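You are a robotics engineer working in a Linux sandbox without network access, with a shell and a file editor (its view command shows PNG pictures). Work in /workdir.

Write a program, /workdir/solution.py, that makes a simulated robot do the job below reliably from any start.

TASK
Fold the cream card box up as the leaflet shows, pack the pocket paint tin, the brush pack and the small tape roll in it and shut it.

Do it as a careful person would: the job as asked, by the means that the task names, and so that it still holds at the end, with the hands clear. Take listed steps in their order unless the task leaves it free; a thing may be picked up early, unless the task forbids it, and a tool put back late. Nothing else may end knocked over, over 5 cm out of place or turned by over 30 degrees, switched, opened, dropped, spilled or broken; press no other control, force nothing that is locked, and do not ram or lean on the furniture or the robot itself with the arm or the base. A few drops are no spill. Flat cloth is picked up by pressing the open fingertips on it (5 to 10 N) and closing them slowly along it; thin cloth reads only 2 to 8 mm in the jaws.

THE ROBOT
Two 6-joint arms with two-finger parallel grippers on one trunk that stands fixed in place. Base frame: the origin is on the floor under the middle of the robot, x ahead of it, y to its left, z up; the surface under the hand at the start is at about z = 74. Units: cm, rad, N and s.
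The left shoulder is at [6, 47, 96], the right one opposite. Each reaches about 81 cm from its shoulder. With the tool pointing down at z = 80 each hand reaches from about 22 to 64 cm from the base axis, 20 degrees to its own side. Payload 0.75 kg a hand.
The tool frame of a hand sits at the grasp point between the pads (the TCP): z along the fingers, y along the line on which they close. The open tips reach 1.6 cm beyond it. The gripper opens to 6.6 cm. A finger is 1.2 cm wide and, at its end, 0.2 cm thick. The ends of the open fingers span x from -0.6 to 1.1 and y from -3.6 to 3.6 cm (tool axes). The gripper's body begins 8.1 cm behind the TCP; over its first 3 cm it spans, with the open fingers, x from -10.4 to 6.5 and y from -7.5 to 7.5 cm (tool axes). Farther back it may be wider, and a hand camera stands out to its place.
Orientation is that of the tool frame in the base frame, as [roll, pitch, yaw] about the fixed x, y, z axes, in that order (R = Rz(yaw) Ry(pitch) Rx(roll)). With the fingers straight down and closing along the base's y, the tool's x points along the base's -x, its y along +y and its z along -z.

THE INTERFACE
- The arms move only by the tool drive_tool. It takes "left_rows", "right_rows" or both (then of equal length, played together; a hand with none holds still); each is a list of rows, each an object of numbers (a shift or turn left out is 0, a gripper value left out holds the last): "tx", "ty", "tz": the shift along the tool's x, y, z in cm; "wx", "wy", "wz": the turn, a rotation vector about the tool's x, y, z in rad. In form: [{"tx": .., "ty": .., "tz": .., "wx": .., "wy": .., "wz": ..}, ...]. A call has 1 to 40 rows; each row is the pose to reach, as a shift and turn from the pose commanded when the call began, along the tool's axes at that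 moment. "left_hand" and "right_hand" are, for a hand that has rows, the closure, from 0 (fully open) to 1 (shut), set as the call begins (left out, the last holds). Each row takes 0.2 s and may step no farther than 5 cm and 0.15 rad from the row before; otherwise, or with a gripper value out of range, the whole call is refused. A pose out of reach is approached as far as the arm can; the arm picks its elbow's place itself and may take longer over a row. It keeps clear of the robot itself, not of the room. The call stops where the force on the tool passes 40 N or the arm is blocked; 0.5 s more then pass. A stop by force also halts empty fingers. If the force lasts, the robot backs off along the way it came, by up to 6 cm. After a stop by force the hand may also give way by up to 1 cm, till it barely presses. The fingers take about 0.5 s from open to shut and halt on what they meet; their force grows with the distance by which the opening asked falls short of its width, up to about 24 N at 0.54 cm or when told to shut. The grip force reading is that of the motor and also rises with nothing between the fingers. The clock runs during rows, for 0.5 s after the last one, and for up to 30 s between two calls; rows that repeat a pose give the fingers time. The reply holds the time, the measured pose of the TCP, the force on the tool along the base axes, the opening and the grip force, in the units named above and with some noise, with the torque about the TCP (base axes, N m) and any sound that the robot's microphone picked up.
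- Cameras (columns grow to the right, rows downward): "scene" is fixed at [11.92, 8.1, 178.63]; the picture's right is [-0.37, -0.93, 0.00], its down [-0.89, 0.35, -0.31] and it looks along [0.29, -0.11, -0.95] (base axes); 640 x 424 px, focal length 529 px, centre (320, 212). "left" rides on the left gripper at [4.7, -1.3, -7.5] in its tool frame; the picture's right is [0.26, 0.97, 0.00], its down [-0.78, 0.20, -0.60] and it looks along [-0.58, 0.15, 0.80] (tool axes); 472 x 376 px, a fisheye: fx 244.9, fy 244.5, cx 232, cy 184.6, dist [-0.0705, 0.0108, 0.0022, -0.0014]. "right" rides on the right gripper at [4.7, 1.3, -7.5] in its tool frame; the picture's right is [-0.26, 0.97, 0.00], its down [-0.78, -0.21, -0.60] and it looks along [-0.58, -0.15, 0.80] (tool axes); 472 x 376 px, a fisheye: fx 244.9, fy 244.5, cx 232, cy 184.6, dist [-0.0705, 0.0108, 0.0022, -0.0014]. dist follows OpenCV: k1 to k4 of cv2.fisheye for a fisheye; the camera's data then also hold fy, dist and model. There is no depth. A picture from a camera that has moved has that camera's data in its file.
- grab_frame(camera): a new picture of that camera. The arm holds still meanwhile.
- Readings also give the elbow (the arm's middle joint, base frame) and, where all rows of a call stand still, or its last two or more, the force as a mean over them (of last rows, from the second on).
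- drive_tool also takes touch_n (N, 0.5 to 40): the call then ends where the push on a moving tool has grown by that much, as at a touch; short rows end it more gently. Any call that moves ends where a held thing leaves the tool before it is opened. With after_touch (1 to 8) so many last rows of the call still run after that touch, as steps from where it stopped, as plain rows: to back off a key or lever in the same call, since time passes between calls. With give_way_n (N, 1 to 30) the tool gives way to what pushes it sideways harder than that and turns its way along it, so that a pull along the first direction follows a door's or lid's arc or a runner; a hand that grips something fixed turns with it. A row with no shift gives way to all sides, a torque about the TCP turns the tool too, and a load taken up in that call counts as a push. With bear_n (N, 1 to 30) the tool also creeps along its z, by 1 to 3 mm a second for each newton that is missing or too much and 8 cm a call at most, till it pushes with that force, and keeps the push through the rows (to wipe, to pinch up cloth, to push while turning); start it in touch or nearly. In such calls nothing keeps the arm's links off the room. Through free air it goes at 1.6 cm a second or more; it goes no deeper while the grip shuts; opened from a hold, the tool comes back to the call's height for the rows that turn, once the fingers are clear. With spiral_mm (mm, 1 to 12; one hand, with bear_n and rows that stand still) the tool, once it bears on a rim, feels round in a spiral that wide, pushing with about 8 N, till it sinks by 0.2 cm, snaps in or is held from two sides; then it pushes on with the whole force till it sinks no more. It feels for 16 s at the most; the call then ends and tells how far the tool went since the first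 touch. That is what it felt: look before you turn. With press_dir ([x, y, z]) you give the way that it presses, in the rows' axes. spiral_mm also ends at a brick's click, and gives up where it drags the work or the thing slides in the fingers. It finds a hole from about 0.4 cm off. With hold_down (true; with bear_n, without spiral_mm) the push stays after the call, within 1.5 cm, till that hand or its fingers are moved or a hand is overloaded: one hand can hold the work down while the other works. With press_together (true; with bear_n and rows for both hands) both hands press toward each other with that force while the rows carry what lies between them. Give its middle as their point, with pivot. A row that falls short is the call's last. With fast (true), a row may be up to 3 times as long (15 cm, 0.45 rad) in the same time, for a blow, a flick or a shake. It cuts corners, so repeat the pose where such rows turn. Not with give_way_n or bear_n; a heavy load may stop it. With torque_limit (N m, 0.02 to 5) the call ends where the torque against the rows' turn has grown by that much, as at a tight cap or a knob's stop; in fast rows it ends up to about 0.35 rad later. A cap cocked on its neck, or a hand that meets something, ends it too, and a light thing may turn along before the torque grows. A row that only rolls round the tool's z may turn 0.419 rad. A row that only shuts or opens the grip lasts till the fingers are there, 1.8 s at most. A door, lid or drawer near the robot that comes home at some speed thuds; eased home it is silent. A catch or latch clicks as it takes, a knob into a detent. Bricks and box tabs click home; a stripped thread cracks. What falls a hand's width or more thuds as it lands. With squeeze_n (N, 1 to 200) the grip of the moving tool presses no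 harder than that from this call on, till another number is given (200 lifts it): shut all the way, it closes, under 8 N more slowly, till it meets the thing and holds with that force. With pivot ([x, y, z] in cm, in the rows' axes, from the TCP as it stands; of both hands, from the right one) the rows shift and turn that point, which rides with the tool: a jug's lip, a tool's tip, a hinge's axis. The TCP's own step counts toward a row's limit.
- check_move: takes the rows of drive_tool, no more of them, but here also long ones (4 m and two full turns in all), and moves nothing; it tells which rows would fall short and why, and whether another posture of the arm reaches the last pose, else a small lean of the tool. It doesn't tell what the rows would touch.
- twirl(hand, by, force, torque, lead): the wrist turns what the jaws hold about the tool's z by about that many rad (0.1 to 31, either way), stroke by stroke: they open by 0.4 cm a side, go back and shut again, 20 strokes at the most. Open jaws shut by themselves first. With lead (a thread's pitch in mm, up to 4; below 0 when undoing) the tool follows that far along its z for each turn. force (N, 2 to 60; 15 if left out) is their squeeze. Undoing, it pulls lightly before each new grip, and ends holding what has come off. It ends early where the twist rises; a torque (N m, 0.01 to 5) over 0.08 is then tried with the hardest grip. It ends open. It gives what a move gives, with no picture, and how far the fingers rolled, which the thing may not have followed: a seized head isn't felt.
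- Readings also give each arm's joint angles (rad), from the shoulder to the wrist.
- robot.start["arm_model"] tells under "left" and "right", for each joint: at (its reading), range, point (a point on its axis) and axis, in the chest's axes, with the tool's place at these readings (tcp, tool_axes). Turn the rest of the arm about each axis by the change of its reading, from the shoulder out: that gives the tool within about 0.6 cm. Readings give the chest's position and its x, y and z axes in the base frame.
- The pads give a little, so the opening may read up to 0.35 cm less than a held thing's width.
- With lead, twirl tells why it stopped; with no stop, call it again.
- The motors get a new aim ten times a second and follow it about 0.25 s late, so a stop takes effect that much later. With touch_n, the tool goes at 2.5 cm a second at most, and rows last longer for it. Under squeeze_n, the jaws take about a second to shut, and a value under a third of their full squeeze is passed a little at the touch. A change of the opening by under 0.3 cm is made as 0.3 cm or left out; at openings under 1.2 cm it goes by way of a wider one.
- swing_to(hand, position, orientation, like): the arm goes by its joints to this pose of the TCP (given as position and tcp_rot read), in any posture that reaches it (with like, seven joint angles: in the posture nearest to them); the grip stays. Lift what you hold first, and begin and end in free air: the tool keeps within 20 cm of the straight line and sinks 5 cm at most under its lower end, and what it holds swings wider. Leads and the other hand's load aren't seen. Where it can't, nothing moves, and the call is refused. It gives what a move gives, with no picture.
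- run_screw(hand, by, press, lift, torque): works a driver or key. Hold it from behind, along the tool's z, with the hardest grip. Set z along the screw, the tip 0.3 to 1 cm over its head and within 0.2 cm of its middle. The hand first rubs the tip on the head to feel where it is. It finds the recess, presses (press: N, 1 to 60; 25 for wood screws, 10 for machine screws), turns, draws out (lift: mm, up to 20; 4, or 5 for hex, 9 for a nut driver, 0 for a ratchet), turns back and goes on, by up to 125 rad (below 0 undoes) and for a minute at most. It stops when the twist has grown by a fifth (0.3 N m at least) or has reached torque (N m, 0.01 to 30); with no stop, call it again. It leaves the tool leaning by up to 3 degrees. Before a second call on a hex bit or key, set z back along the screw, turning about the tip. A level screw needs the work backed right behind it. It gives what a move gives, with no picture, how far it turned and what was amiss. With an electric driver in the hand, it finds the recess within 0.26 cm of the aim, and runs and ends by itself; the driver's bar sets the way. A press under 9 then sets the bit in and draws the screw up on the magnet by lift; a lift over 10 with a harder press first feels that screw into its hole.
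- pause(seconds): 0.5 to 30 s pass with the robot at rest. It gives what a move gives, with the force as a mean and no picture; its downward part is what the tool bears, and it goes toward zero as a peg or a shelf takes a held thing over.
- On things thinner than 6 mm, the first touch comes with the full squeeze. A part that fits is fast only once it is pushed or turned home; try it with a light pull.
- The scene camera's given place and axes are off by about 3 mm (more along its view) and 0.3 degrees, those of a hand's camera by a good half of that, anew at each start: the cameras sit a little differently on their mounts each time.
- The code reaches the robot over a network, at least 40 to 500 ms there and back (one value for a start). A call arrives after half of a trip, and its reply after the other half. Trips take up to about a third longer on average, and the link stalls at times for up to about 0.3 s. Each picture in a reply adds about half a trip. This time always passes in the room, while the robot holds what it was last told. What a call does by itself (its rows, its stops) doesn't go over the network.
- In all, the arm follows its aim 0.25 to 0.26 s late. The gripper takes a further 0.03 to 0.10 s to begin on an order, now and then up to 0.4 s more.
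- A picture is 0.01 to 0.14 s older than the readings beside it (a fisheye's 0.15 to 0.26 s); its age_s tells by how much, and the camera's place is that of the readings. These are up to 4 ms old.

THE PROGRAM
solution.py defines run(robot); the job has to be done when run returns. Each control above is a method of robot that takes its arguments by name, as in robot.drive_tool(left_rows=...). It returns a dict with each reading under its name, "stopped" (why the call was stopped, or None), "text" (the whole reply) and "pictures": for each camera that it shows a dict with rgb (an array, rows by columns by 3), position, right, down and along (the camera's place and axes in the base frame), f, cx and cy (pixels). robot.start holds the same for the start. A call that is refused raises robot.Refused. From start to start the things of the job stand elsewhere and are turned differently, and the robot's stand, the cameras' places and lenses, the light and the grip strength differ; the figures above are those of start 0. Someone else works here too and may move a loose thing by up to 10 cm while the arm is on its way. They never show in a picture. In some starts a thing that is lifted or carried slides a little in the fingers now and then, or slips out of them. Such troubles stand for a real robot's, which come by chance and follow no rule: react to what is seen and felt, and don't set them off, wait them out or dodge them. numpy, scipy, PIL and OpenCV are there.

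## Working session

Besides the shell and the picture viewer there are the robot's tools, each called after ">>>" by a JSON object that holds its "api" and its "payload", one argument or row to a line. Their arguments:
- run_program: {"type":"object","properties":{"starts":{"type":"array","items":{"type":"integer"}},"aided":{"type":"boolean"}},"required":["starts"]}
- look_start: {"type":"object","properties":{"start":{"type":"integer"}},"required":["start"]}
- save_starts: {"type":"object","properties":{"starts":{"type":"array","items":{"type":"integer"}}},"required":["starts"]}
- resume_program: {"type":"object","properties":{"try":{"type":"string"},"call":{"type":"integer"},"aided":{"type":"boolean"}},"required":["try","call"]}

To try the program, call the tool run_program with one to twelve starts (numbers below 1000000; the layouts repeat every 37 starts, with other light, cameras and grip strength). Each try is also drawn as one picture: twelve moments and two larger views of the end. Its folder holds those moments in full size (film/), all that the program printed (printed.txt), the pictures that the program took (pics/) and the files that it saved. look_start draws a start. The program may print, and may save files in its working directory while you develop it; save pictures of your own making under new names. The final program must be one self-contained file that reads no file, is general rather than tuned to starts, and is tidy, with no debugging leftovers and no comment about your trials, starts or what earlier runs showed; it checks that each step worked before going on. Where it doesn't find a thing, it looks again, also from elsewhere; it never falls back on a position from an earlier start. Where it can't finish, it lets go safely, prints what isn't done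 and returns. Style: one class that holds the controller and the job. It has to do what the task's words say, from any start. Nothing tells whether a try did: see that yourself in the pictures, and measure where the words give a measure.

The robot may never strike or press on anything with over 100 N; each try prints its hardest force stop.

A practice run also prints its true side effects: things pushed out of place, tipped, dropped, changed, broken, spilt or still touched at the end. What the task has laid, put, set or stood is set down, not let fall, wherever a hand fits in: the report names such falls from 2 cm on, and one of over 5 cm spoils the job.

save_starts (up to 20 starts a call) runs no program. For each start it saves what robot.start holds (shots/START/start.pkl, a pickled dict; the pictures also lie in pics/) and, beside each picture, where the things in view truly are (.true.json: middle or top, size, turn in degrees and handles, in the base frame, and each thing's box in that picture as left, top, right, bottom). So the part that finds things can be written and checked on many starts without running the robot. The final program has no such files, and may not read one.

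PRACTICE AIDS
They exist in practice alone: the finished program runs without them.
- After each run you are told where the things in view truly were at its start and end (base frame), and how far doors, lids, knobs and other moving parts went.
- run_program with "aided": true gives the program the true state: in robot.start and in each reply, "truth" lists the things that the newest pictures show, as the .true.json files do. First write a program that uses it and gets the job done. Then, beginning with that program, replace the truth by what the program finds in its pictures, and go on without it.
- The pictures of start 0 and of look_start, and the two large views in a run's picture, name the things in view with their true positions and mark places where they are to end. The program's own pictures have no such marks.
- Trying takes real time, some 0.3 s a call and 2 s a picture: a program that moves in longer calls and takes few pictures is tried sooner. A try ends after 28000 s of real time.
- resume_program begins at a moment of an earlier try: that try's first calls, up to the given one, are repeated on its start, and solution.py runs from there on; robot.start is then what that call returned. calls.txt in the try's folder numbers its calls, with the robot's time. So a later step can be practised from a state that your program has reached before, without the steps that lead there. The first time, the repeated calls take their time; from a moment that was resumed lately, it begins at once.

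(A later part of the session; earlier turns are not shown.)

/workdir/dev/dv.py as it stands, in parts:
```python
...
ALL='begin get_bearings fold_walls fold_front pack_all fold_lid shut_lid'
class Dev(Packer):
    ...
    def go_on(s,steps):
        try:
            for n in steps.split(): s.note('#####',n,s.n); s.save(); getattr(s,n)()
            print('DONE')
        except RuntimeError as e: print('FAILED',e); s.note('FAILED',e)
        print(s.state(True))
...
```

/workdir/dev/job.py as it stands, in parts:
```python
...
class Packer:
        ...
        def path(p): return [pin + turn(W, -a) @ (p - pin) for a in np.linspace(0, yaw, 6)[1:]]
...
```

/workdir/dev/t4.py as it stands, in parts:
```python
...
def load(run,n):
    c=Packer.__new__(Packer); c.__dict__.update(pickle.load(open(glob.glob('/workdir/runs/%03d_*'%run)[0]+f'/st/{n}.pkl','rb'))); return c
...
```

```bash
cd /workdir/dev; cat p5*; cat p6*; cat ../solution.py
```

```text
    # ---- folding
    def hinge(self, name, along):
        """A point on a flat-lying panel's hinge, and the panel's outward direction, in the base frame."""
        _, (u, v), out, _ = PANELS[name]
        return self.at(*(vec(u, along, .15) if out[0] else vec(along, v, .15))), self.B @ out

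    @staticmethod
    def pad(p, R, out, gap, finger=1):
        """The pose that puts the end of the outer (1) or inner (-1) finger at p."""
        return p - R[:, 1] * np.sign(R[:, 1] @ out) * finger * gap / 2, R

    def pad_now(self, h, out, finger=1):
        p, R = self.tip(h)
        return p + R[:, 1] * np.sign(R[:, 1] @ out) * finger * self.gap(h) / 2

    @staticmethod
    def arc(pivot, out, radius, deg, off=0.):
        return pivot + (radius * cosd(deg) + off * sind(deg)) * out + (radius * sind(deg) - off * cosd(deg)) * W

    def pry(self, h, name, along, width, R, force=14):
        """Press a fingertip against the flat panel's edge, so that it drags the edge up along its arc."""
        pivot, out = self.hinge(name, along)
        edge = pivot + out * width; edge[2] = self.table
        self.go(h, *self.pad(edge + out * .8 + W * 1.5, R, out, 6.6), step=1.5, ease=2)
        self.go(h, *self.pad(edge + out * .7 + W * (.5 * abs(R[2, 0]) + .1), R, out, 6.6), step=.4, push=-6 * W)
        edge[2] = self.pad_now(h, out)[2]
        self.go(h, *self.pad(edge + out * .1, R, out, 6.6), step=.3, push=-6 * W - 6 * out)
        self.shift(h, 0, push=-force * out - 3 * W, rows=5)
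        pivot = self.pad_now(h, out) - out * width
        self.goal[h] = self.tip(h)[0], R
        for marks, push in (((4, 10, 16, 21), force), ((27, 33), force - 3), ((40, 48), force - 7)):
            self.move(h, [self.pad(self.arc(pivot, out, width, a), R, out, 6.6) for a in marks], step=.3, push=-push * out)
            self.wait(2.5)
        self.move(h, [self.pad(pivot + out * a + W * z, R, out, 6.6) for a, z in ((width, 3), (width + 1, 3))], step=.8)

    def pry_options(self, name, width, alongs, sweep, hands=HANDS, aside=4.):
        """The ways to pry a panel up at one place on its edge and then, nearer the hand's own side, lead the pad through sweep."""
        work = {h: [] for h in hands}
        for h, along, sideways, flip in itertools.product(hands, alongs, (0, 10, 20, 30, 38, -10, -20, -30), (1, -1)):
            pivot, out = self.hinge(name, along)
            side = np.cross(W, out); side *= np.sign(side @ self.toward(h, pivot))
            R = lean(out, 7) @ lean(side, sideways) @ upright(out * flip)
            then = np.clip(along + aside * np.sign(side @ (self.hinge(name, along + 1)[0] - pivot)), min(alongs), max(alongs))
            poses = [(*self.pad(pivot + out * a + W * z, R, out, 6.6), 6.6) for a, z in ((width + .8, 0), (width * .6, width * .7))]
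            poses += [(*self.pad(self.hinge(name, then)[0] + out * a + W * z, R, out, 3.3), 3.3) for a, z in [(width + .8, .4)] + sweep]
            work[h].append((abs(sideways - 10) * .7 + abs(along - np.mean(alongs)) * .5, poses, (along, then, R, sideways)))
        return work

    def scoop(self, h, pivot, out, width, R):
        """Get behind a panel that has been pried up, and carry its edge along on the pad."""
        self.move(h, [self.pad(pivot + out * (width + 1) + W * z, R, out, 3.3) for z in (6, .7)], step=1.5, grip=3.3)
        self.move(h, [self.pad(self.arc(pivot, out, width, a) - out * .2 - W * z, R, out, 3.3) for a, z in ((20, 1.1), (35, 1.4), (50, 1.5), (65, 1.5))], step=.6, push=-2 * out)

    def start_fold(self, name, width, alongs, sweep, holds, **options):
        """Hold the card, and get the other hand's finger behind a panel; gives both hands, the hinge and the finger's attitude."""
        h, (along, then, R, *info), other, hold = self.team(self.pry_options(name, width, alongs, sweep, **options), 6.6, lambda tag: holds(tag[0]))
        self.note(name, along, then, info)
        self.park(h); self.hold(other, *hold)
        for force in (14, 14, 17, 17, 0):
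            pivot, out = self.hinge(name, along)
            self.travel(h, *self.pad(pivot + out * (width + 2) + 7 * W, R, out, 6.6), grip=6.6, height=7, squeeze_n=200)
            self.look(h, name)
            if self.angle[name] + sum(self.angle[n] for n in ('rim', 'front') if name == 'inner') > 12: break
            if not force: raise InterruptedError(f'the {name} panel stays flat')
            self.pry(h, name, along, width, R, force)
        pivot, out = self.hinge(name, then)
        self.scoop(h, pivot, out, width, R)
        return h, other, pivot, out, R

    def fold(self, name, width, to, alongs, holds, force=3):
        """Raise a flat panel and bend it far enough over for it to stay standing."""
        r = width - 1.1
        h, other, pivot, out, R = self.start_fold(name, width, alongs, [(0, r), (r * cosd(to), r * sind(to))], holds)
        def reach(r, a, off=0): return self.pad(self.arc(pivot, out, r, a, off), R, out, 3.3)
        self.move(h, [reach(r, a, .2) for a in np.linspace(85, to, 5)], step=.8, push=-force * W * (to > 120))
        self.wait(4)
        self.move(h, [reach(r + .2, a, .4) for a in np.linspace(to - 20, to * .6 - 28, 4)], step=1.5)
        self.park(h); self.let_go(other)

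    def wall_point(self, u, front, roll, r):
        """A point on the inner wall's outer face when the front wall stands at front and the inner wall is rolled over by roll."""
        M, t = self.placed('inner', dict(self.angle, front=front, rim=roll * .15, inner=roll * .85))
        return self.at(*(M @ vec(u, -13.76 - r, -.1) + t))

    def raise_front(self):
        """Stand the front wall up and break the crease of the inner wall."""
        sweep = [(0, 1.5), (-4, 5.5), (-8.5, 6)]
        h, other, _, out, R = self.start_fold('inner', 4.64, (-2, 0, 2), sweep, self.base_spots, hands=('right',), aside=0)
        u = (self.B.T @ (self.goal[h][0] - self.O))[0]
        def lead(*marks, **options): self.move(h, [self.pad(self.wall_point(u, *a), R, out, 3.3) for a in marks], **options)
        lead((15, 62, 3.2), (30, 60, 3), (45, 60, 2.8), (60, 60, 2.6), (75, 65, 2.6), (90, 70, 2.6), (90, 90, 2.6), (90, 115, 2.8), step=.8)
        self.wait(4)
        lead((88, 70, 3), (60, 60, 3), (40, 55, 3), step=1.5)
        self.shift(h, 3 * W + out * 2)
        self.park(h); self.let_go(other)

    @staticmethod
    def base_spots(_): return [(c, 0, v) for c, v in ((0, 4), (2, 2), (2, 6), (4, 10.5))]

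    def roll_in(self, h='right', other='left'):
        """Comb the inner wall down with the open jaws, pinch the double wall, and press its ridge till the tabs click."""
        out = -self.B[:, 1]
        def pinch(u, R): return self.at(u, -7.75, 1.3), R
        work = {h: [(c * .5 + abs(u), [(self.at(u, -15, 7), lean(out, 10) @ R, 4.4), (self.at(u, -6.5, 5), lean(out, 10) @ R, 4.4), (*pinch(u, R), 1.5)], (u, R))
                    for u in (0, -1.5) for c, R in self.squared(out, (0, 8, 16, 24))]}
        _, (u, R), _, hold = self.team(work, 4.4, self.base_spots)
        presses = [(abs(way) * .05 + abs(deg - 38) * .3 + abs(abs(w) - 6), [(self.at(w, -7.65, 5.3), S), (self.at(w, -7.65, 5.3) - 5 * S[:, 2], S)], (w, S))
                   for w in (-7, -6, -5, 5, 6, 7) for deg in (28, 35, 42) for way in range(-60, 91, 15) for flip in (1, -1)
                   for S in [lean(turn(W, way) @ -out, deg) @ upright(self.B[:, 0] * flip)]]
        w, S = self.best(other, presses, 0, avoid=self.balls(*pinch(u, R), 1.5), panels=['near', 'far']); self.note('ridge', u, w, np.round(self.B.T @ S[:, 2], 2), np.round(self.B.T @ R[:, 2], 2))
        self.park(h); self.hold(other, *hold)
        def lead(p, gap, tilt): return self.pad(p, lean(out, tilt) @ R, out, gap, -1)
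        self.travel(h, *lead(self.at(u, -16, 10), 4.4, 10), grip=6.6, squeeze_n=200)
        self.look(h, 'front')
        front, roll = self.angle['front'], self.angle['rim'] + self.angle['inner']
        marks = [(f, max(roll, r), 2.8) for f, r in ((front, 0), (front + 15, 50), (80, 62), (88, 75))] + [(89, max(roll + 8, 92), 3.2)]
        self.move(h, [lead(self.wall_point(u, *marks[0]) + out * 1.5 + W * .7, 4.4, 10)], grip=4.4, step=1.5)
        self.move(h, [lead(self.wall_point(u, *m), 4.4, 10) for m in marks], step=.8)
        for roll, tilt in ((108, 10), (122, 10), (134, 8), (145, 6), (156, 3), (168, 0)):
            if roll < marks[-1][1]: continue
            p = self.wall_point(u, 90, roll, 3.3); gap = max((self.at(u, -8.45) - p) @ out / cosd(tilt), 1.5)
            self.move(h, [lead(p, gap, tilt)], grip=gap, rows=4, step=.5, push=-3 * W)
        self.go(h, *pinch(u, R), step=.4)
        self.grip(h, 0, rows=6, squeeze_n=12); self.grip(h, 0, squeeze_n=3)
        self.note('pinch', self.gap(h))
        if not .5 < self.gap(h) < 1.6: raise InterruptedError('the double wall is not in the fingers')
        self.let_go(other)
        p, _ = self.tip(h); ridge = self.at(w, (self.B.T @ (p - self.O))[1] + .08, 5.3)
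        self.travel(other, ridge + 3 * W, S, grip=0); self.go(other, ridge + .9 * W, step=.6)
        self.heard = ''
        for force, squeeze in ((8, 0), (16, 0), (21, 0), (21, 8), (24, 2), (27, 12), (27, 2)):
            if squeeze: self.grip(h, 0, rows=6, squeeze_n=squeeze)
            self.go(other, ridge, push=-force * W, rows=5); self.wait(1)
            if 'click' in self.heard or self.tip(other)[0][2] < ridge[2] - 1: break
        self.grip(h, 1.3, rows=6)
        self.go(other, ridge - .15 * W, push=-20 * W, rows=5); self.wait(2)
        self.grip(h, 3, squeeze_n=200)
        self.go(other, ridge + 3 * W, step=.6); self.shift(h, 7 * W)

    def wait(self, seconds): self.call('pause', seconds=seconds)

    def fold_side(self, name, to):
        s = PANELS[name][2][0]
        self.fold(name, 4.95, to, (-5.5, -3, 0, 3, 5.5), lambda v: [(c, -s * u, v) for c, u in ((0, 3), (1, 5), (0, 1), (1, -1))], 5)

    def fold_ear(self, name, to):
        side, (_, v), out, _ = PANELS[name]
        s = PANELS[side][2][0]
        def touch(a, R):
            """The pose in which the shut fingers just touch the ear's outer face when it is turned by a."""
            M, t = self.placed(name, dict(self.angle, **{side: max(self.angle[side], 82), name: a}))
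            p, normal = self.at(*(M @ vec(s * 12.6, v + out[1] * np.interp(a, (20, 90, 120), (5.1, 3.6, 4.2)), 0) + t)), self.B @ M @ -W
            p = p + R[:, 2] * (p[2] - self.table - np.interp(a, (60, 110), (1.6, 2.4))) / -R[2, 2]
            finger = self.balls(p, R, 0)[[0, 1, 2, 5, 6, 7]]
            return p - normal * ((finger[:, :3] - self.at(*(M @ vec(s * 11, v, 0) + t))) @ normal - finger[:, 3] * .8).min(), R
        def sweep(R, angles): return [touch(a, R) for a in angles]
        corner = self.at(s * 9, v + 4 * out[1])
        first = self.angle[name] - 20
        work = {h: [(c, lambda R=R: sweep(R, np.linspace(first, to - 20, 4)), R) for c, R in self.attitudes(h, corner, (0, 12, 24, 32))] for h in HANDS}
        spots = [(0, u, w) for u in (-4, 0, 4) for w in (-4, 0, 4)] + [(5, 0, 10.5), (12, 0, 16)] + [(5, 0, -10.5), (12, -4 * s, -16)] * bool(self.angle['front'] < 5)
        h, R, other, hold = self.team(work, 0, lambda tag: spots, clear=[side])
        self.note(name, np.round(self.B.T @ R[:, 1:], 2).T.tolist())
        self.park(h); self.hold(other, *hold, force=15)
        self.travel(h, *touch(first, R), grip=0)
        self.move(h, sweep(R, np.linspace(first, to, 10)[1:]), step=1)
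        self.wait(4)
        self.move(h, sweep(R, np.linspace(to - 20, 65, 4)), step=1.5)
        self.park(h); self.let_go(other)

    def fold_wing(self, name, to):
        s = PANELS[name][2][0]
        self.fold(name, 4.13, to, (20, 22.3, 24.5), lambda v: [(abs(w - v) * 2 + c, -s * u, w) for w in (15, 17.5, 20, 22, 24) for c, u in ((0, 3), (0, 5), (1, 0))])

    def fold_flap(self, name, to):
        self.fold('flap', 4.18, to, (-4, 0, 4), lambda u: [(c + abs(w - u) * .5, w, v) for c, v in ((0, 23), (2, 21), (5, 19)) for w in (-5, -2.5, 0, 2.5, 5)])

    def lid_point(self, back, lid, r, inside=0.):
        M, t = self.placed('lid', dict(self.angle, back=back, lid=lid))
        return self.at(*(M @ vec(0, 13.06 + r, inside) + t))

    def best(self, h, options, gap, **room):
        cost, _, tag = self.ranked(h, options, gap, **room)[0]
        self.note('best', h, round(cost))
        return tag

    def squared(self, out, sideways=(0, 10, 20, 30)):
        """(cost, R) of the ways the jaws may close along out."""
        side = np.cross(W, out)
        return [(abs(deg), lean(side, deg) @ upright(out * flip)) for flip in (1, -1) for deg in sorted({*sideways, *(-d for d in sideways)})]

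    def flap_point(self, back, lid, flap, r, inside=0.):
        M, t = self.placed('flap', dict(self.angle, back=back, lid=lid, flap=flap))
        return self.at(*(M @ vec(0, 28.4 + r, inside) + t))

    def lift_lid(self, h, to=52):
        out, flap = self.B[:, 1], self.angle['flap']
        def held(back, R):
            lid, bend = min(back / 4, 9), flap + 6 - back * .35
            return self.flap_point(back, lid, bend, 2.2, .15), lean(out, 90 - back - lid - bend) @ R
        R = self.best(h, [(c, [held(0, R), held(to, R)], R) for c, R in self.squared(out, (0,))], 3)
        p, S = held(0, R)
        self.travel(h, p - 4 * S[:, 2], S, grip=3)
        self.go(h, p, step=1.5, ease=2)
        self.grip(h, 0, rows=8, squeeze_n=9)
        self.move(h, [held(a, R) for a in np.linspace(0, to, 7)[1:]], step=1.2, push=2 * W)
        self.wait(4)
        self.move(h, [held(a, R) for a in (38, 24)], step=1.5)
        self.grip(h, 4, squeeze_n=200)
        self.shift(h, -6 * self.goal[h][1][:, 2])

    def raise_lid(self, h='left', other='right'):
        out = self.B[:, 1]
        def behind(back, lid, r):
            slope = max(back + lid, 78)
            return self.lid_point(back, lid, 15.3) - (out * cosd(slope) + W * sind(slope)) * (15.3 - r) + out * .2
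        rest = self.at(0, -6.9, 4.75)
        S = self.best(other, [(c, [(rest, lean(out, -40) @ R)], lean(out, -40) @ R) for c, R in self.squared(out)], 0)
        self.travel(other, rest + 2 * W, S, grip=0)
        self.go(other, rest + .5 * W, step=.6); self.go(other, rest, step=.3, push=-14 * W)
        self.lift_lid(h); self.look(h)
        R = self.best(h, [(c, [(p, lean(out, 42) @ R) for p in (self.at(0, 30, 1.5), behind(88, 12, 12), self.at(0, 4, 5))], lean(out, 42) @ R) for c, R in self.squared(out)], 0)
        self.travel(h, self.at(0, 33, 3), R, grip=0)
        def lead(*marks, **options): self.move(h, [(p + W * max(0, self.table + .6 - p[2]), R) for p in (behind(*m) for m in marks)], **options)
        self.go(h, self.at(0, 31, .8))
        for m in ((10, 0, 12), (24, 0, 11), (36, 7, 11), (50, 10, 11), (64, 12, 11.5), (78, 12, 12.3), (88, 12, 8), (90, 20, 5), (90, 35, 4)): lead(m, step=1.2)
        lead((90, 45, 4), (90, 55, 4), step=.4, push=-3 * out - 3 * W)
        self.let_go(other); self.shift(other, -5 * out + W)
        lead((90, 68, 4), step=.3, push=-2 * out - 4 * W)

    def tuck(self, h='right', other='left'):
        out = self.B[:, 1]
        def straddle(lid, flap, R, gap=None):
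            a, b = self.lid_point(88, lid, 12.6), self.flap_point(88, lid, flap, 2.4)
            d = a - b
            return (a + b) / 2, lean(out, -np.degrees(np.arctan2(d[2], d @ out))) @ R, np.linalg.norm(d)
        R = self.best(h, [(c, [straddle(a, 108, R) for a in (60, 80)], R) for c, R in self.squared(out, (0,))], 4)
        self.look(h)
        lid = self.angle['lid'] + self.angle['back'] - 88
        p, S, g = straddle(lid, 60, R)
        self.travel(h, p - 4 * S[:, 2], S, grip=5, height=16)
        self.go(h, p, step=1, ease=2)
        self.view('scene')
        for a, f in ((max(lid, 66), 80), (max(lid, 68), 108), (73, 108), (77, 108), (81, 108)):
            p, S, g = straddle(a, f, R)
            self.go(h, p, S, grip=g, rows=5, step=.4)
        self.view(h)
        for a, deg, g in ((82, 12, g), (84, 0, 6), (88, 0, 6), (93, 0, 6)):
            S = lean(out, -deg) @ R
            self.move(h, [self.pad(self.lid_point(89, a, 12.6), S, out, g)], grip=g, rows=4, step=.4, push=-(a - 80) * W)
        self.wait(2)
        self.shift(other, 5 * W + 5 * out)
        self.shift(h, 1.5 * W, step=.3); self.shift(h, 8 * W); self.wait(5)

    # ---- the job
    def look(self, h, *names): self.view(h)

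    def survey(self, *names):
        for h in sorted(HANDS, key=lambda h: self.goal[h][0][2], reverse=True): self.park(h)
        self.wait(.5)
        return [self.view(n) for n in ('scene', *HANDS)]

    def back_off(self, why):
        """Set down what is held, and draw both hands back along their fingers."""
        self.note('BACK OFF', why)
        load, self.load = self.load, None
        for h in HANDS[::-1]:
            try:
                if load and h == 'right' and self.gap(h) > 1: self.go(h, vec(*self.goal[h][0][:2], self.table + 1), step=.5, touch_n=12)
            except InterruptedError: pass
            try:
                if self.goal[h][0][2] > self.table + 25: continue
                if self.gap(h) > .15: self.shift(h, 0, grip=self.gap(h) + 1.2, rows=4, squeeze_n=200)
                self.shift(h, -3 * self.goal[h][1][:, 2] + 4 * W, step=1.)
            except InterruptedError: pass

    def attempt(self, what, done, act, tries=4, check=None):
        """Act and look until a step is done."""
        for _ in range(tries):
            if done(): return
            self.note('==', what)
            try: act()
            except InterruptedError as why: self.back_off(why)
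            (check or self.survey)()
        if not done(): raise RuntimeError(what)

    def crease(self, name, fold, over, least):
        """Bend a panel over by more each time, until it stays at the least angle."""
        def act():
            nonlocal over
            if self.angle[name] > .6 * least: over = min(over + (least + 4 - self.angle[name]), 176)
            fold(name, over)
        self.attempt(f'folding the {name} panel', lambda: self.angle[name] > least, act, check=lambda: self.survey(name))

    def get_bearings(self):
        self.near, self.far, self.right = self.O[0] - 12, self.O[0] + 14, self.O[1] - 29
        views = [self.look_down(x, self.O[1] - dy, 18) for x, dy in ((40, 30), (24, 24))] + self.survey()
        for _ in range(2): self.measure_table(views)
        for view in views[::-1]:
            poses = {n: self.spot(view, n) for n in SIZES}
            self.items.update({n: p for n, p in poses.items() if p is not None})
        for name in SIZES:
            if name not in self.items: self.find(name)
        self.out, self.home = max(self.near + 16.8, 38), max(self.near + 10, 38)
        if self.out < self.home + 3: self.home = self.out

    def fold_walls(self):
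        y = self.make_room((self.out, self.home))
        self.survey()
        for side, x in (('near', self.out), ('far', self.home)):
            self.place_box(x, y)
            self.crease(side, self.fold_side, 153, 78)
        for name in HINGES:
            if 'ear' in name: self.crease(name, self.fold_ear, *((148, 66) if 'front' in name else (167, 88.5)))
        self.place_box(self.home, y)

    def fold_front(self):
        def locked(): return self.angle['front'] > 82 and self.angle['rim'] + self.angle['inner'] > 168
        self.attempt('folding the front wall', locked, lambda: self.roll_in() if self.angle['front'] > 35 else self.raise_front(), 7, lambda: self.survey('front'))

    def pack_all(self):
        for name in SIZES: self.find(name)
        clear = [y + 11.8 for name, pose in self.items.items() for x, y in footprint(name, pose) if abs(x - self.home) < 13]
        self.place_box(self.home, min(max(self.right + 10.5, -7, *clear), self.O[1]))
        for name in SIZES: self.pack(name)

    def fold_lid(self):
        y = max(self.right + 9.5, -7)
        self.place_box(max(self.near + 15.6, self.home), y)
        for name in ('near wing', 'far wing'): self.crease(name, self.fold_wing, 168, 89)
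        self.place_box(self.home, y)
        self.crease('flap', self.fold_flap, 114, 52)

    def shut_lid(self):
        def act(): self.raise_lid(); self.tuck()
        self.attempt('shutting the lid', lambda: self.angle['back'] > 83 and self.angle['back'] + self.angle['lid'] > 175, act, 4, lambda: self.survey('back'))
import sys,time; sys.path.insert(0,'/workdir/dev')
from dv import *
def run(robot):
    c=Dev(robot,(20,62)); c.box(); c.digits=0
    def press(h,p,f=10):
        R=c.best(h,[(k,[(p,R),(p+8*c.toward(h,p),R)],R) for k,R in c.attitudes(h,p)],0,avoid=c.hand_balls(HANDS[h=='left'])); c.hold(h,p,R,f)
    press('right',vec(62.4,-29,75.7),8); c.slide('right',[vec(54,-30,0)],8); c.let_go('right'); c.view('scene'); c.note(c.true['pocket paint tin'])
    press('right',c.at(0,-10.6,.3)); c.slide('right',[c.at(2,-5.6,0)]); c.box(); c.view('scene')
    press('left',c.at(0,17,.3))
    P=c.goal['right'][0]; Q=c.goal['left'][0]
    c.slide('left',[P+turn(W,a)@(Q-P) for a in (7,14)]); c.view('scene')
    c.slide('left',[P+turn(W,a)@(Q-P) for a in (7,0)]); c.view('scene')
    c.let_go('left'); c.slide('right',[P+vec(-2,-3,0)]); c.let_go('right'); c.park('left'); c.park('right'); c.view('scene'); c.box()
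    name='near'; s=-1; width=4.95; r=3.9; to=145
    h, other, pivot, out, R = c.start_fold(name, width, (-5.5, -3, 0, 3, 5.5), [(0, r), (r * cosd(165), r * sind(165))], lambda v: [(k, -s * u, v) for k, u in ((0, 3), (1, 5), (0, 1), (1, -1))])
    def reach(r, a, off=0): return c.pad(c.arc(pivot, out, r, a, off), R, out, 3.3)
    for to,f in ((145,3),(152,5),(160,7),(168,10)):
        c.move(h, [reach(r, a, .2) for a in np.linspace(85, to, 5)], step=.8, push=-f * W)
        c.wait(4)
        c.move(h, [reach(r + .2, a, .4) for a in np.linspace(to - 20, 62, 4)], step=1.5); c.wait(1)
```

```bash
cd /workdir/dev; ./mk; cat > ../solution.py <<'E'
import sys; sys.path.insert(0,'/workdir/dev')
from dv import *
def run(robot):
    c=Dev(robot); c.digits=0; c.go_on(ALL)
E
cat lg; cat show.py; cat vz.py
```

```text
#!/bin/bash
d=$(ls -d /workdir/runs/[0-9]* | tail -1); date; echo $d; sed 's/np.float64//g' $d/log.txt | grep -v '| B=[^ ]*$' | tail -n ${1:-150} | cut -c1-${2:-150}
import sys,glob,cv2,numpy as np
d=sorted(glob.glob('/workdir/runs/0*')+glob.glob('/workdir/runs/1*'))[-1]
a=sys.argv[1:]
if a and a[0].startswith('@'): d=glob.glob('/workdir/runs/'+a.pop(0)[1:]+'*')[0]
fs=sorted(glob.glob(d+'/p[0-9]*.png'))
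if a: fs=[f for f in fs if any(f.split('/')[-1][1:-4].lstrip('0').rstrip('lrs')==x or f[-5]==x for x in a)]
ims=[]
for f in fs[:16]:
    im=cv2.imread(f)
    if f[-5]=='s': im=cv2.resize(im[60:310,130:444],(472,376),interpolation=cv2.INTER_CUBIC)
    cv2.putText(im,f.split('/')[-1][1:-4],(3,20),0,.7,(0,255,255),2); ims.append(im)
n=min(len(ims),4 if len(ims)>6 else 3)
while len(ims)%n: ims.append(ims[0]*0)
cv2.imwrite('/workdir/dev/a.png',np.vstack([np.hstack(ims[i:i+n]) for i in range(0,len(ims),n)]))
from job import *
def overlay(c,v,k=1,angles=None):
    im=cv2.resize(np.ascontiguousarray(v['rgb'][:,:,::-1]),None,fx=k,fy=k,interpolation=cv2.INTER_CUBIC)
    panel,pt,px,n,clear=c.outline(v,angles)
    if len(px):
        s=c.contrast(v,px,n,clear,1).max(1)
        for p,cl,x in zip(px,clear,s):
            cv2.circle(im,tuple(np.round((p+.5)*k-.5).astype(int)),1,((0,200,0) if x>.12 else (0,0,255)) if cl else ((255,128,0) if x>.07 else (255,0,255)),-1)
    return im if v['name']=='scene' else im[::-1,::-1].copy()
def sheet(ims,n,path='/workdir/dev/a.png'):
    H=max(i.shape[0] for i in ims); Wd=max(i.shape[1] for i in ims)
    ims=[cv2.copyMakeBorder(i,0,H-i.shape[0],0,Wd-i.shape[1],0) for i in ims]
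    while len(ims)%n: ims.append(ims[0]*0)
    cv2.imwrite(path,np.vstack([np.hstack(ims[i:i+n]) for i in range(0,len(ims),n)]))
```

>>> {"api": "run_program", "payload": {
  "starts": [13],
  "aided": true
}}

```text
start 13: the program crashed; ended at 498 s after 212 calls; force stops 0; side effects: none; picture: runs/042_start13/film.png
truly, at the start (base frame, cm): cream card box middle [39.9, 2.0, 74.1], turned 0.0 degrees; pocket paint tin middle [62.4, -29.0, 74.8], turned -166.0 degrees; cream card box inside top [39.9, 2.2, 74.3], turned 0.0 degrees; brush pack middle [41.8, -26.2, 74.8], turned 32.0 degrees; small tape roll middle [28.0, -22.1, 74.9], turned 157.0 degrees; cream card box left side middle [28.8, 2.1, 74.1], turned to 0.0 degrees (shut 90.0, open 0.0); cream card box front wall middle [39.9, -8.6, 74.1], turned to -0.0 degrees (shut 90.0, open 0.0); cream card box back wall middle [39.9, 12.7, 74.1], turned to -0.0 degrees (shut 90.0, open 0.0); cream card box left front ear middle [28.8, -8.7, 74.1], turned to -0.0 degrees (shut 90.0, open 0.0); cream card box left back ear middle [28.8, 12.7, 74.1], turned to 0.0 degrees (shut 90.0, open 0.0); cream card box wall top middle [39.9, -11.4, 74.1], turned to -0.0 degrees (shut 90.0, open 0.0); cream card box right side middle [51.0, 2.0, 74.1], turned to 0.0 degrees (shut 90.0, open 0.0); cream card box inner wall middle [39.9, -14.1, 74.1], turned to 0.0 degrees (shut 90.0, open 0.0); cream card box right front ear middle [51.0, -8.7, 74.1], turned to -0.0 degrees (shut 90.0, open 0.0); cream card box right back ear middle [51.0, 12.6, 74.1], turned to 0.0 degrees (shut 90.0, open 0.0); cream card box lid middle [40.0, 22.8, 74.1], turned to 0.0 degrees (shut 90.0, open 0.0)
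truly, at the end (base frame, cm): cream card box middle [37.2, 1.6, 74.1], turned 2.0 degrees; pocket paint tin middle [62.4, -29.0, 74.8], turned -166.0 degrees; cream card box inside top [37.2, 1.8, 74.3], turned 2.0 degrees; brush pack middle [41.8, -26.2, 74.8], turned 32.0 degrees; small tape roll middle [28.0, -22.1, 74.9], turned 157.0 degrees; cream card box lid flap middle [36.1, 32.0, 74.1], turned to 0.0 degrees (shut 90.0, open 0.0); grey paint pot middle [30.5, 43.8, 75.2], turned 90.0 degrees; violet paint pot middle [37.1, 43.8, 75.2], turned 90.0 degrees; cream card box left front ear middle [28.4, -9.5, 76.5], turned to -4.0 degrees (shut 90.0, open 0.0); cream card box inner wall middle [37.8, -14.5, 74.2], turned to -0.0 degrees (shut 90.0, open 0.0); cream card box left lid wing middle [26.4, 22.3, 74.2], turned to 0.0 degrees (shut 90.0, open 0.0); cream card box lid middle [36.5, 22.3, 74.2], turned to -0.0 degrees (shut 90.0, open 0.0); black paint pot middle [30.5, 50.2, 75.2], turned 90.0 degrees; cream card box wall top middle [37.7, -11.8, 74.2], turned to -0.0 degrees (shut 90.0, open 0.0); ochre paint pot middle [43.7, 43.8, 75.2], turned 90.0 degrees; lemon yellow paint pot middle [37.1, 50.2, 75.2], turned 90.0 degrees
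truly, parts that move: cream card box left side turns from 90 (shut) to 0 (open) degrees: 0 at the start, 0 to 142.3 on the way, 82 at the end; cream card box front wall turns from 90 (shut) to 0 (open) degrees: -0 at the start, -0 to 0.1 on the way, 0 at the end; cream card box back wall turns from 90 (shut) to 0 (open) degrees: -0 at the start, -0 to -0 on the way, 0 at the end; cream card box left front ear turns from 90 (shut) to 0 (open) degrees: -0 at the start, -16.7 to -0 on the way, -4 at the end; cream card box left back ear turns from 90 (shut) to 0 (open) degrees: 0 at the start, -16.7 to 0 on the way, -4 at the end; cream card box wall top turns from 90 (shut) to 0 (open) degrees: -0 at the start, -0 to -0 on the way, -0 at the end; cream card box right side turns from 90 (shut) to 0 (open) degrees: 0 at the start, 0 to 143 on the way, 82.9 at the end; cream card box inner wall turns from 90 (shut) to 0 (open) degrees: 0 at the start, 0 to 0 on the way, -0 at the end
Traceback (most recent call last):
  File "solution.py", line 4, in run
    c=Dev(robot); c.digits=0; c.go_on(ALL)
                              ~~~~~~~^^^^^
  File "/workdir/dev/dv.py", line 67, in go_on
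    for n in steps.split(): s.note('#####',n,s.n); s.save(); getattr(s,n)()
                                                             ~~~~~~~~~~~~^^
  File "/workdir/dev/job.py", line 1173, in fold_walls
    if 'ear' in name: self.crease(name, self.fold_ear, *((148, 66) if 'front' in name else (167, 88.5)))
                      ~~~~~~~~~~~^^^^^^^^^^^^^^^^^^^^^^^^^^^^^^^^^^^^^^^^^^^^^^^^^^^^^^^^^^^^^^^^^^^^^^^
  File "/workdir/dev/job.py", line 1152, in crease
    self.attempt(f'folding the {name} panel', lambda: self.angle[name] > least, act, check=lambda: self.survey(name))
    ~~~~~~~~~~~~^^^^^^^^^^^^^^^^^^^^^^^^^^^^^^^^^^^^^^^^^^^^^^^^^^^^^^^^^^^^^^^^^^^^^^^^^^^^^^^^^^^^^^^^^^^^^^^^^^^^^
  File "/workdir/dev/job.py", line 1141, in attempt
    try: act()
         ~~~^^
  File "/workdir/dev/job.py", line 1151, in act
    fold(name, over)
    ~~~~^^^^^^^^^^^^
  File "/workdir/dev/job.py", line 1008, in fold_ear
    s = PANELS[side][2][0]
        ~~~~~~~~~~~~~~~^^^
TypeError: 'NoneType' object is not subscriptable
```

```bash
cd /workdir/dev; wc -l p?.py job.py; sed -i "s/if 'ear' in name:/if name.endswith(' ear'):/" p6.py; ./mk; ./lg 260 170
```

```text
    87 p1.py
   264 p2.py
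   313 p3.py
   196 p4.py
   252 p5.py
    83 p6.py
  1195 job.py
  2390 total
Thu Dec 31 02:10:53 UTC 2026
/workdir/runs/042_start13
    ##### begin 0
    trim left [ -1. -27.  22.   2. -27.   2.] [0. 0. 0. 0. 0. 0.]
    see left 104 117 1 spread 17.9 
    trim left [ -1.  23. -23.  -2.  17.   2.] [ -1. -27.  22.   2. -27.   2.]
    see left 125 133 1 spread 3.4 
    trim left [ -1.  10. -10.  -2.   1.  -2.] [ -2. -15.  11.   1. -18.   3.]
    see left 61 69 1 spread 3.6 
    trim left [  1.   5.  -1.  14.  -6. -17.] [ -2. -12.   7.   0. -18.   3.]
    see left 74 81 1 spread 3.9 
    trim left [  3.  10.  -6. -37.   8.  36.] [ -2. -11.   7.   4. -19.  -2.]
    see left 47 55 2 spread 3.2 
    trim left [-1. -0.  4.  0. -5. -3.] [ -1.  -8.   5.  -4. -17.   6.]
    see left 92 109 1 spread 2.5 
    trim left [  1.  -1.  -2.   8.  -3. -15.] [ -1.  -8.   6.  -4. -19.   6.]
    see left 82 95 1 spread 2.4 
    [-1.19  0.75 -1.29  1.04  3.11 -0.05] [ 0.06 -0.1  -0.05] [ -0.9   -8.42   5.87  -2.   -19.55   1.83]
    trim right [  1. -28.  -6.   2.  -2.   2.] [0. 0. 0. 0. 0. 0.]
    see right 134 141 1 spread 18.8 
    trim right [ -1.  15.   2.   7.  -7. -10.] [  1. -28.  -6.   2.  -2.   2.]
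    see right 143 151 1 spread 3.9 
    trim right [ 1.  9. -0. -5.  1. 12.] [  0. -20.  -4.   6.  -5.  -3.]
    see right 111 130 1 spread 2.5 
    trim right [-2.  3. -7.  4.  4. -4.] [  1. -17.  -5.   4.  -5.   1.]
    see right 105 131 3 spread 3.0 
    trim right [-4.  2. -3. 10.  1. -3.] [  0. -17.  -6.   5.  -4.  -0.]
    see right 102 123 1 spread 3.2 
    trim right [ 1.  2. -1. -6. -1. -3.] [ -1. -16.  -7.   8.  -4.  -1.]
    see right 80 90 1 spread 2.8 
    trim right [  1. -10.  11.  -1. -10.   4.] [ -1. -16.  -7.   6.  -4.  -2.]
    see right 106 118 1 spread 2.2 
    [-0.26  0.21 -0.32 -0.02  0.84 -1.69] [-0.07  0.11  0.23] [ -0.24 -18.16  -4.5    5.92  -6.56  -0.65]
#62 wait | 
    ##### get_bearings 62
#63  r 0.0,-29.7,18.1 e-0.0,0.3,0.1 F-8,-3,-2 g6.6 | 
#64 wait | 
#65  pic right | 
#66  r -15.8,-23.9,18.3 e0.1,0.1,0.3 F6,6,1 g6.6 | 
#67 wait | 
#68  pic right | 
#69 SURVEY r -10.0,-24.8,17.2 e-0.1,0.1,0.2 F-6,-5,-0 g6.6 | 
#70 wait | 
#71  pic scene | 
#72  pic left | 
#73  pic right | 
    STATE B=39.9,2.0,0.0/0/0
    table [ 20.4 -36.8  59.6 -32.4]
    table [ 20.4 -36.8  59.6 -32.4]
    fit paint tin left [ 60.75 -28.9   18.06  -2.02] 0.51 36
    spot paint tin scene [ 61.8 -28.1  14.9] err [-0.6  0.9] 1 tilt 0
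    fit tape roll scene [ 27.09 -21.11  56.54  -0.3 ] 0.24 28
    fit paint tin right [ 62.17 -28.69  16.66  -0.47] 0.11 36
    ##### fold_walls 73
    room 0.6999999999999176 []
#74 wait | 
#75  pic scene | 
#76  pic left | 
#77  pic right | 
    STATE B=39.9,2.0,0.0/0/0
    == moving the box into reach
    presser 0
#78  l -0.3,10.8,7.6 e-0.3,0.2,-0.2 F-3,4,1 g4.0 | 
#79 wait | 
#80  pic left | 
#81  l -0.0,10.6,7.8 e-0.0,0.0,-0.0 F-6,7,0 g0.0 | 
#82  l 0.0,10.6,2.6 e0.0,0.0,0.3 F1,-2,3 g0.0 | 
#83  l -0.1,10.7,1.3 e-0.1,0.1,0.2 F2,-2,3 g0.0 | 
#84  l 0.0,10.7,0.3 e0.0,0.1,-0.0 F-2,3,7 g0.0 | 
#85  l 0.0,10.6,0.3 e0.0,0.0,-0.0 F-2,5,15 g0.0 | 
#86  l 0.0,10.6,0.3 e0.1,0.1,-0.0 F-1,7,17 g0.0 | 
#90 SURVEY l -9.9,33.0,17.4 e-0.0,0.0,0.4 F6,-3,-1 g0.0 | 
#91  l -9.9,33.1,17.2 e0.0,0.1,0.2 F2,0,4 g6.6 | 
#92 wait | 
#93  pic scene | 
#94  pic left | 
#95  pic right | 
    STATE B=38.1,1.0,0.1/1/0
    == folding the near panel
    team right 11 16 ((5.0), 3) lean [0.07 0.2  0.98]
    near 3 -1.0 [10]
#96  l 5.3,4.8,7.3 e-0.3,0.3,-0.3 F-8,9,1 g4.0 | 
#97 wait | 
#98  pic left | 
#99  l 5.4,4.5,7.5 e-0.1,0.1,-0.1 F-7,9,-0 g0.0 | 
#100  l 5.3,2.9,2.5 e0.3,-0.1,0.1 F-8,9,3 g0.0 | 
#101  l 5.1,3.0,1.3 e0.1,-0.0,0.1 F2,-2,3 g0.0 | 
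#103  l 5.0,3.2,0.3 e0.0,0.2,-0.1 F4,-2,30 g0.0 | 
#104  r -12.3,3.2,7.8 e-0.0,0.2,0.2 F-4,-11,0 g6.6 | 
#105 wait | 
#106  pic right | 
#107  r -11.1,3.1,2.1 e0.0,0.1,0.2 F-2,-6,4 g6.6 | 
#108  r -11.1,2.6,0.6 e-0.1,-0.4,0.0 F-5,-11,15 g6.6 | 
#109  r -10.9,2.6,0.6 e-0.4,-0.4,-0.0 F-15,-14,13 g6.6 | 
#111  r -9.4,2.8,2.2 e0.4,-0.0,-0.2 F-16,-4,-6 g6.6 | N=19.0 B=38.8,1.2,0.0/1/0
#112 wait | N=23.0 B=38.8,1.3,0.0/0/0
#113  r -8.5,2.9,3.8 e0.8,0.1,0.5 F-11,-3,-4 g6.6 | N=40.0 B=38.9,1.3,0.0/0/0
#114 wait | N=44.0
#115  r -6.7,2.6,5.0 e1.8,-0.2,0.7 F-2,-2,-4 g6.6 | N=21.0
#116 wait | 
#117  r -10.8,2.8,3.7 e0.3,0.0,0.1 F5,13,-3 g6.6 | 
#118  r -12.5,2.3,5.4 e-0.2,-0.7,-2.2 F-0,-2,-5 g6.6 | 
#119 wait | 
#121  r -13.1,-1.1,1.9 e-0.1,-0.1,0.8 F0,4,3 g3.3 |  right hand out of reach, approached as far as the arm can: row 8 (row 8: the arm would meet the robot's body; short b
#122  r -8.4,-0.8,4.6 e0.5,0.2,1.3 F-3,-3,-3 g3.3 | 
#123  r -4.0,-1.5,2.2 e-0.3,-0.5,-0.1 F-6,-10,3 g3.3 | 
#124 wait | 
#125  r -8.8,-0.9,4.7 e0.3,0.1,0.9 F6,12,-3 g3.3 | 
#126  r -8.8,-24.7,18.0 e0.0,0.3,1.0 F6,7,-1 g3.3 | 
#127  r -8.8,-24.7,17.9 e-0.0,0.3,0.9 F-0,0,2 g6.6 | 
#129 SURVEY l -8.8,33.0,17.4 e-0.0,-0.0,0.4 F6,-4,-2 g0.0 | 
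#130  l -8.8,33.1,17.1 e-0.0,0.1,0.1 F-1,1,3 g6.6 | 
#131 wait | 
#132  pic scene | 
#133  pic left | 
#134  pic right | 
    STATE N=21.0 B=38.4,1.3,0.1/0/0
    == folding the near panel
    team right 9 16 ((5.0), 3) lean [0.07 0.2  0.98]
    near 3 -1.0 [10]
#135  l 5.4,4.8,7.3 e-0.1,0.3,-0.3 F-7,6,2 g4.0 | 
#136 wait | 
#137  pic left | 
#138  l 5.9,4.1,8.1 e0.4,-0.3,0.5 F-3,2,-5 g0.0 | 
#139  l 5.0,2.9,2.7 e0.0,-0.1,0.2 F-6,6,2 g0.0 | 
#140  l 5.0,3.1,1.4 e0.0,0.1,0.2 F1,-1,3 g0.0 | 
#142  l 5.1,3.1,0.3 e0.1,0.1,-0.1 F1,-1,23 g0.0 | 
#144 wait | 
#145  pic right | 
#146  r -12.7,-1.0,2.0 e0.3,0.0,0.9 F2,2,3 g3.3 | 
#147  r -9.5,-0.7,4.3 e-0.6,0.3,0.9 F-7,-3,-2 g3.4 | N=60.0 B=38.4,1.3,0.0/0/0
#148  r -4.2,-0.9,3.1 e-0.6,0.1,0.8 F-10,-11,12 g3.4 | N=139.0 nf=-6.0 nb=-6.0
#149 wait | N=142.0 nf=-17.0 nb=-17.0
#150  r -9.0,-0.9,4.5 e0.2,0.1,0.7 F5,11,-4 g3.3 | N=82.0 nf=-4.0 nb=-4.0
#151  r -8.4,-24.9,17.9 e-0.0,0.1,0.9 F5,6,-2 g3.3 | 
#152  r -8.5,-24.9,17.8 e-0.1,0.1,0.8 F-1,0,3 g6.6 | 
#154 SURVEY l -8.1,33.1,17.6 e0.3,0.1,0.6 F6,-4,-1 g0.0 | 
#155  l -8.2,33.1,17.4 e0.2,0.1,0.4 F2,-0,4 g6.6 | 
#156 wait | 
#157  pic scene | 
#158  pic left | 
#159  pic right | 
    STATE N=82.0 nf=-4.0 nb=-4.0 B=38.3,1.5,0.1/0/0
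    == folding the far panel
    team left 16 13 ((-5.0), 3) lean [-0.1  -0.18  0.98]
    far 3 5.5 [30]
#160  r -5.7,1.7,8.3 e0.0,0.1,0.7 F-5,-11,1 g4.0 | 
#161 wait | 
#162  pic right | 
#163  r -5.8,1.7,8.2 e-0.1,0.1,0.6 F3,4,3 g0.0 | 
#164  r -4.9,2.8,3.2 e0.1,-0.2,0.8 F-6,-11,2 g0.0 | 
#165  r -4.7,3.0,2.1 e0.3,0.0,0.9 F-5,-11,3 g0.0 | 
#166  r -5.1,2.7,0.4 e-0.1,-0.3,0.1 F0,0,2 g0.0 | 
#169 wait | 
#170  pic left | 
#171  l 11.2,3.2,1.8 e0.1,0.2,-0.1 F3,-2,3 g6.6 | 
#172  l 11.0,3.5,0.7 e-0.0,0.5,-0.1 F0,1,15 g6.5 | 
#173  l 10.4,3.5,0.7 e-0.0,0.5,0.0 F15,-5,2 g6.6 | 
#174  l 10.2,3.5,0.7 e-0.3,0.5,0.1 F12,6,11 g6.6 | 
#175  l 9.0,4.0,2.1 e-0.8,0.6,-0.4 F24,-6,-7 g6.6 | F=15.0 B=37.3,1.7,0.0/2/0
#176 wait | F=17.0 B=37.3,1.8,0.0/2/0
#177  l 8.7,4.1,3.0 e-0.7,0.7,-0.4 F20,-5,-5 g6.6 | F=26.0
#178 wait | F=27.0 B=37.3,1.7,0.0/2/0
#179  l 6.9,3.0,3.9 e-1.7,-0.4,-0.5 F12,-9,-4 g6.6 | F=11.0
#180 wait | 
#181  l 11.2,3.5,3.7 e0.1,0.1,0.0 F-12,9,2 g6.6 | 
#182  l 12.5,3.3,7.2 e0.1,0.3,-0.4 F-12,9,1 g6.6 | 
#183 wait | 
#184  pic left | 
#185  l 11.1,3.3,1.3 e-0.1,0.2,-0.6 F4,-2,2 g6.6 | 
#186  l 11.1,3.4,0.7 e0.1,0.3,-0.1 F0,2,10 g6.5 | 
#187  l 10.2,3.6,0.7 e-0.3,0.5,0.0 F15,-7,2 g6.6 | 
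#188  l 10.1,3.6,0.8 e-0.4,0.5,0.1 F10,8,10 g6.6 | 
#189  l 8.7,3.8,3.1 e-1.1,0.3,0.6 F20,-4,-0 g6.6 | F=40.0 B=36.9,1.9,0.0/2/0
#190 wait | F=41.0
#191  l 8.1,3.8,3.3 e-1.1,0.2,-0.1 F16,-5,-4 g6.6 | F=48.0
#192 wait | F=49.0 B=36.9,1.8,0.0/2/0
#193  l 7.2,3.6,3.5 e-1.2,0.0,-0.9 F12,-8,-8 g6.6 | F=60.0
#194 wait | F=62.0
#195  l 10.9,3.8,3.6 e-0.1,0.2,-0.1 F-9,7,2 g6.6 | F=33.0
#196  l 12.3,3.3,7.4 e-0.0,0.2,-0.2 F-11,8,2 g6.6 | 
#198  pic left | 
#199  l 13.3,5.7,1.4 e0.3,0.1,0.4 F-7,4,5 g3.2 | F=19.0
#200  l 9.0,5.7,3.4 e0.1,0.1,0.1 F14,-9,-5 g3.3 | F=64.0
#201  l 4.4,5.9,2.9 e0.7,0.4,0.6 F8,-4,14 g3.3 | F=140.0 ff=-9.0 fb=-9.0
#202 wait | F=143.0 ff=-19.0 fb=-19.0 B=37.0,1.9,0.0/2/0
#203  l 9.2,5.8,3.7 e0.1,0.3,-0.1 F-9,6,2 g3.3 | F=83.0 ff=-6.0 fb=-6.0
#205  l -5.9,33.4,17.0 e-0.1,0.1,0.0 F-0,1,3 g6.6 | 
#207 SURVEY r -7.8,-24.6,17.8 e0.0,0.1,0.8 F6,6,-2 g0.0 | 
#208  r -7.7,-24.8,17.7 e0.2,-0.0,0.7 F1,1,4 g6.6 | 
#209 wait | 
#210  pic scene | 
#211  pic left | 
#212  pic right | 
    STATE N=82.0 nf=-4.0 nb=-4.0 F=83.0 ff=-6.0 fb=-6.0 B=37.2,1.6,0.0/2/0
    == folding the near panel
```

```bash
cd /workdir/runs/042_start13; ls | head -30; grep -n "^#11[78]\|^#12[01]" log.txt | cut -c1-400; sed -n 115,123p calls.txt | cut -c1-600; python3 - <<'E'
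import pickle
for n in (117,118,120,121):
    d=pickle.load(open(f'st/{n}.pkl','rb')); print(n,d['last']['text'][:1500]); print()
E
```

```text
calls.txt
film
film.png
log.txt
p003s.png
p007l.png
p011l.png
p015l.png
p019l.png
p023l.png
p027l.png
p031l.png
p036r.png
p040r.png
p044r.png
p048r.png
p052r.png
p056r.png
p060r.png
p065r.png
p068r.png
p071s.png
p072l.png
p073r.png
p075s.png
p076l.png
p077r.png
p080l.png
p093s.png
p094l.png
105:#117  r -10.8,2.8,3.7 e0.3,0.0,0.1 F5,13,-3 g6.6 | 
106:#118  r -12.5,2.3,5.4 e-0.2,-0.7,-2.2 F-0,-2,-5 g6.6 | 
108:#120  pic right | B=38.8,1.3,0.0/0/0
109:#121  r -13.1,-1.1,1.9 e-0.1,-0.1,0.8 F0,4,3 g3.3 |  right hand out of reach, approached as far as the arm can: row 8 (row 8: the arm would meet the robot's body; short by 0.6 cm and 
115 262.1 s drive_tool
116 265.6 s pause
117 267.7 s drive_tool
118 270.1 s drive_tool
119 271.5 s pause
120 271.9 s grab_frame
121 274.7 s drive_tool
122 278.1 s drive_tool
123 281.2 s drive_tool
117 t: 267.7
left_position: [43.76, 4.15, 75.94]
left_tcp_rot: [-2.988, -0.143, -2.459]
left_force: [2.9, 0.7, 25.1]
left_wrist_torque: [-0.01, -0.05, -0.02]
left_finger_gap: 0.0
left_grasp_force: 24.0
left_joint angles: [0.794, 0.929, 0.0, 1.117, 0.19, 0.965, 1.388]
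left_elbow: [25.3, 27.29, 109.2]
right_position: [26.9, 3.86, 79.44]
right_tcp_rot: [-3.011, 0.19, -1.56]
right_force: [4.9, 12.9, -3.3]
right_wrist_torque: [-0.23, 0.07, -0.01]
right_finger_gap: 6.6
right_grasp_force: 0.1
right_joint angles: [1.199, 0.742, 0.0, 1.36, -0.072, 0.817, -0.328]
right_elbow: [14.91, -23.97, 114.1]
right joints allow a turn about the tool's z of: [3.316, -2.618]
chest position: [-0.04, 0.02, 96.0]
chest axes: [[1.0, 0.0, 0.0003], [0.0, 1.0, 0.0], [-0.0003, 0.0, 1.0]]

118 t: 270.1
left_position: [43.76, 4.15, 75.94]
left_tcp_rot: [-2.988, -0.143, -2.459]
left_force: [2.8, 0.8, 25.1]
left_mean force: [3.18, 1.19, 25.35]
left_wrist_torque: [-0.02, -0.02, -0.01]
left_finger_gap: 0.0
left_grasp_force: 24.3
left_joint angles: [0.794, 0.929, 0.0, 1.117, 0.19, 0.965, 1.388]
left_elbow: [25.3, 27.29, 109.2]
right_position: [25.21, 3.34, 81.05]
right_tcp_rot: [-3.026, 0.147, -1.562]
right_force: [-0.3, -1.8, -5.4]
right_mean force: [-0.14, -1.42, -5.29]
right_wrist_torque: [0.24, -0.02, 0.02]
right_finger_gap: 6.6
right_grasp_force: 0.1
right_joint angles: [1.229, 0.705, 0.0, 1.363, -0.075, 0.899, -0.304]
right_elbow: [14.1, -24.4, 115.01]
right joints allow a turn about the tool's z of: [3.316, -2.618]
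chest position: [-0.04, 0.02, 96.0]
chest axes: [[1.0, 0.0, 0.0003], [0.0, 1.0, 0.0], [-0.0003, 0.0, 1.0]]

120 taken

121 t: 274.7
left_position: [43.74, 4.15, 75.94]
left_tcp_rot: [-2.99, -0.143, -2.459]
left_force: [2.9, 0.7, 25.1]
left_wrist_torque: [0.0, -0.04, -0.04]
left_finger_gap: 0.0
left_grasp_force: 24.0
left_joint angles: [0.794, 0.929, 0.0, 1.117, 0.19, 0.965, 1.388]
left_elbow: [25.3, 27.29, 109.2]
right_position: [25.32, 0.38, 77.6]
right_tcp_rot: [-3.015, 0.19, -1.558]
right_force: [0.5, 3.7, 3.2]
right_wrist_torque: [-0.23, 0.05, -0.06]
right_finger_gap: 3.3
right_grasp_force: 0.1
right_joint angles: [1.203, 0.67, 0.0, 1.574, -0.077, 0.675, -0.316]
right_elbow: [14.38, -25.3, 115.8]
right hand out of reach, approached as far as the arm can: row 8 (row 8: the arm would meet the robot's body; short by 0.6 cm and 0.0 rad)
right joints allow a turn about the tool's z of: [2.443, 0.0]
chest position: [-0.04, 0.02, 96.0]
chest axes: [[1.0, 0.0, 0.0003], [0.0, 1.0, 0.0], [-0.0003, 0.0, 1.0]]
```

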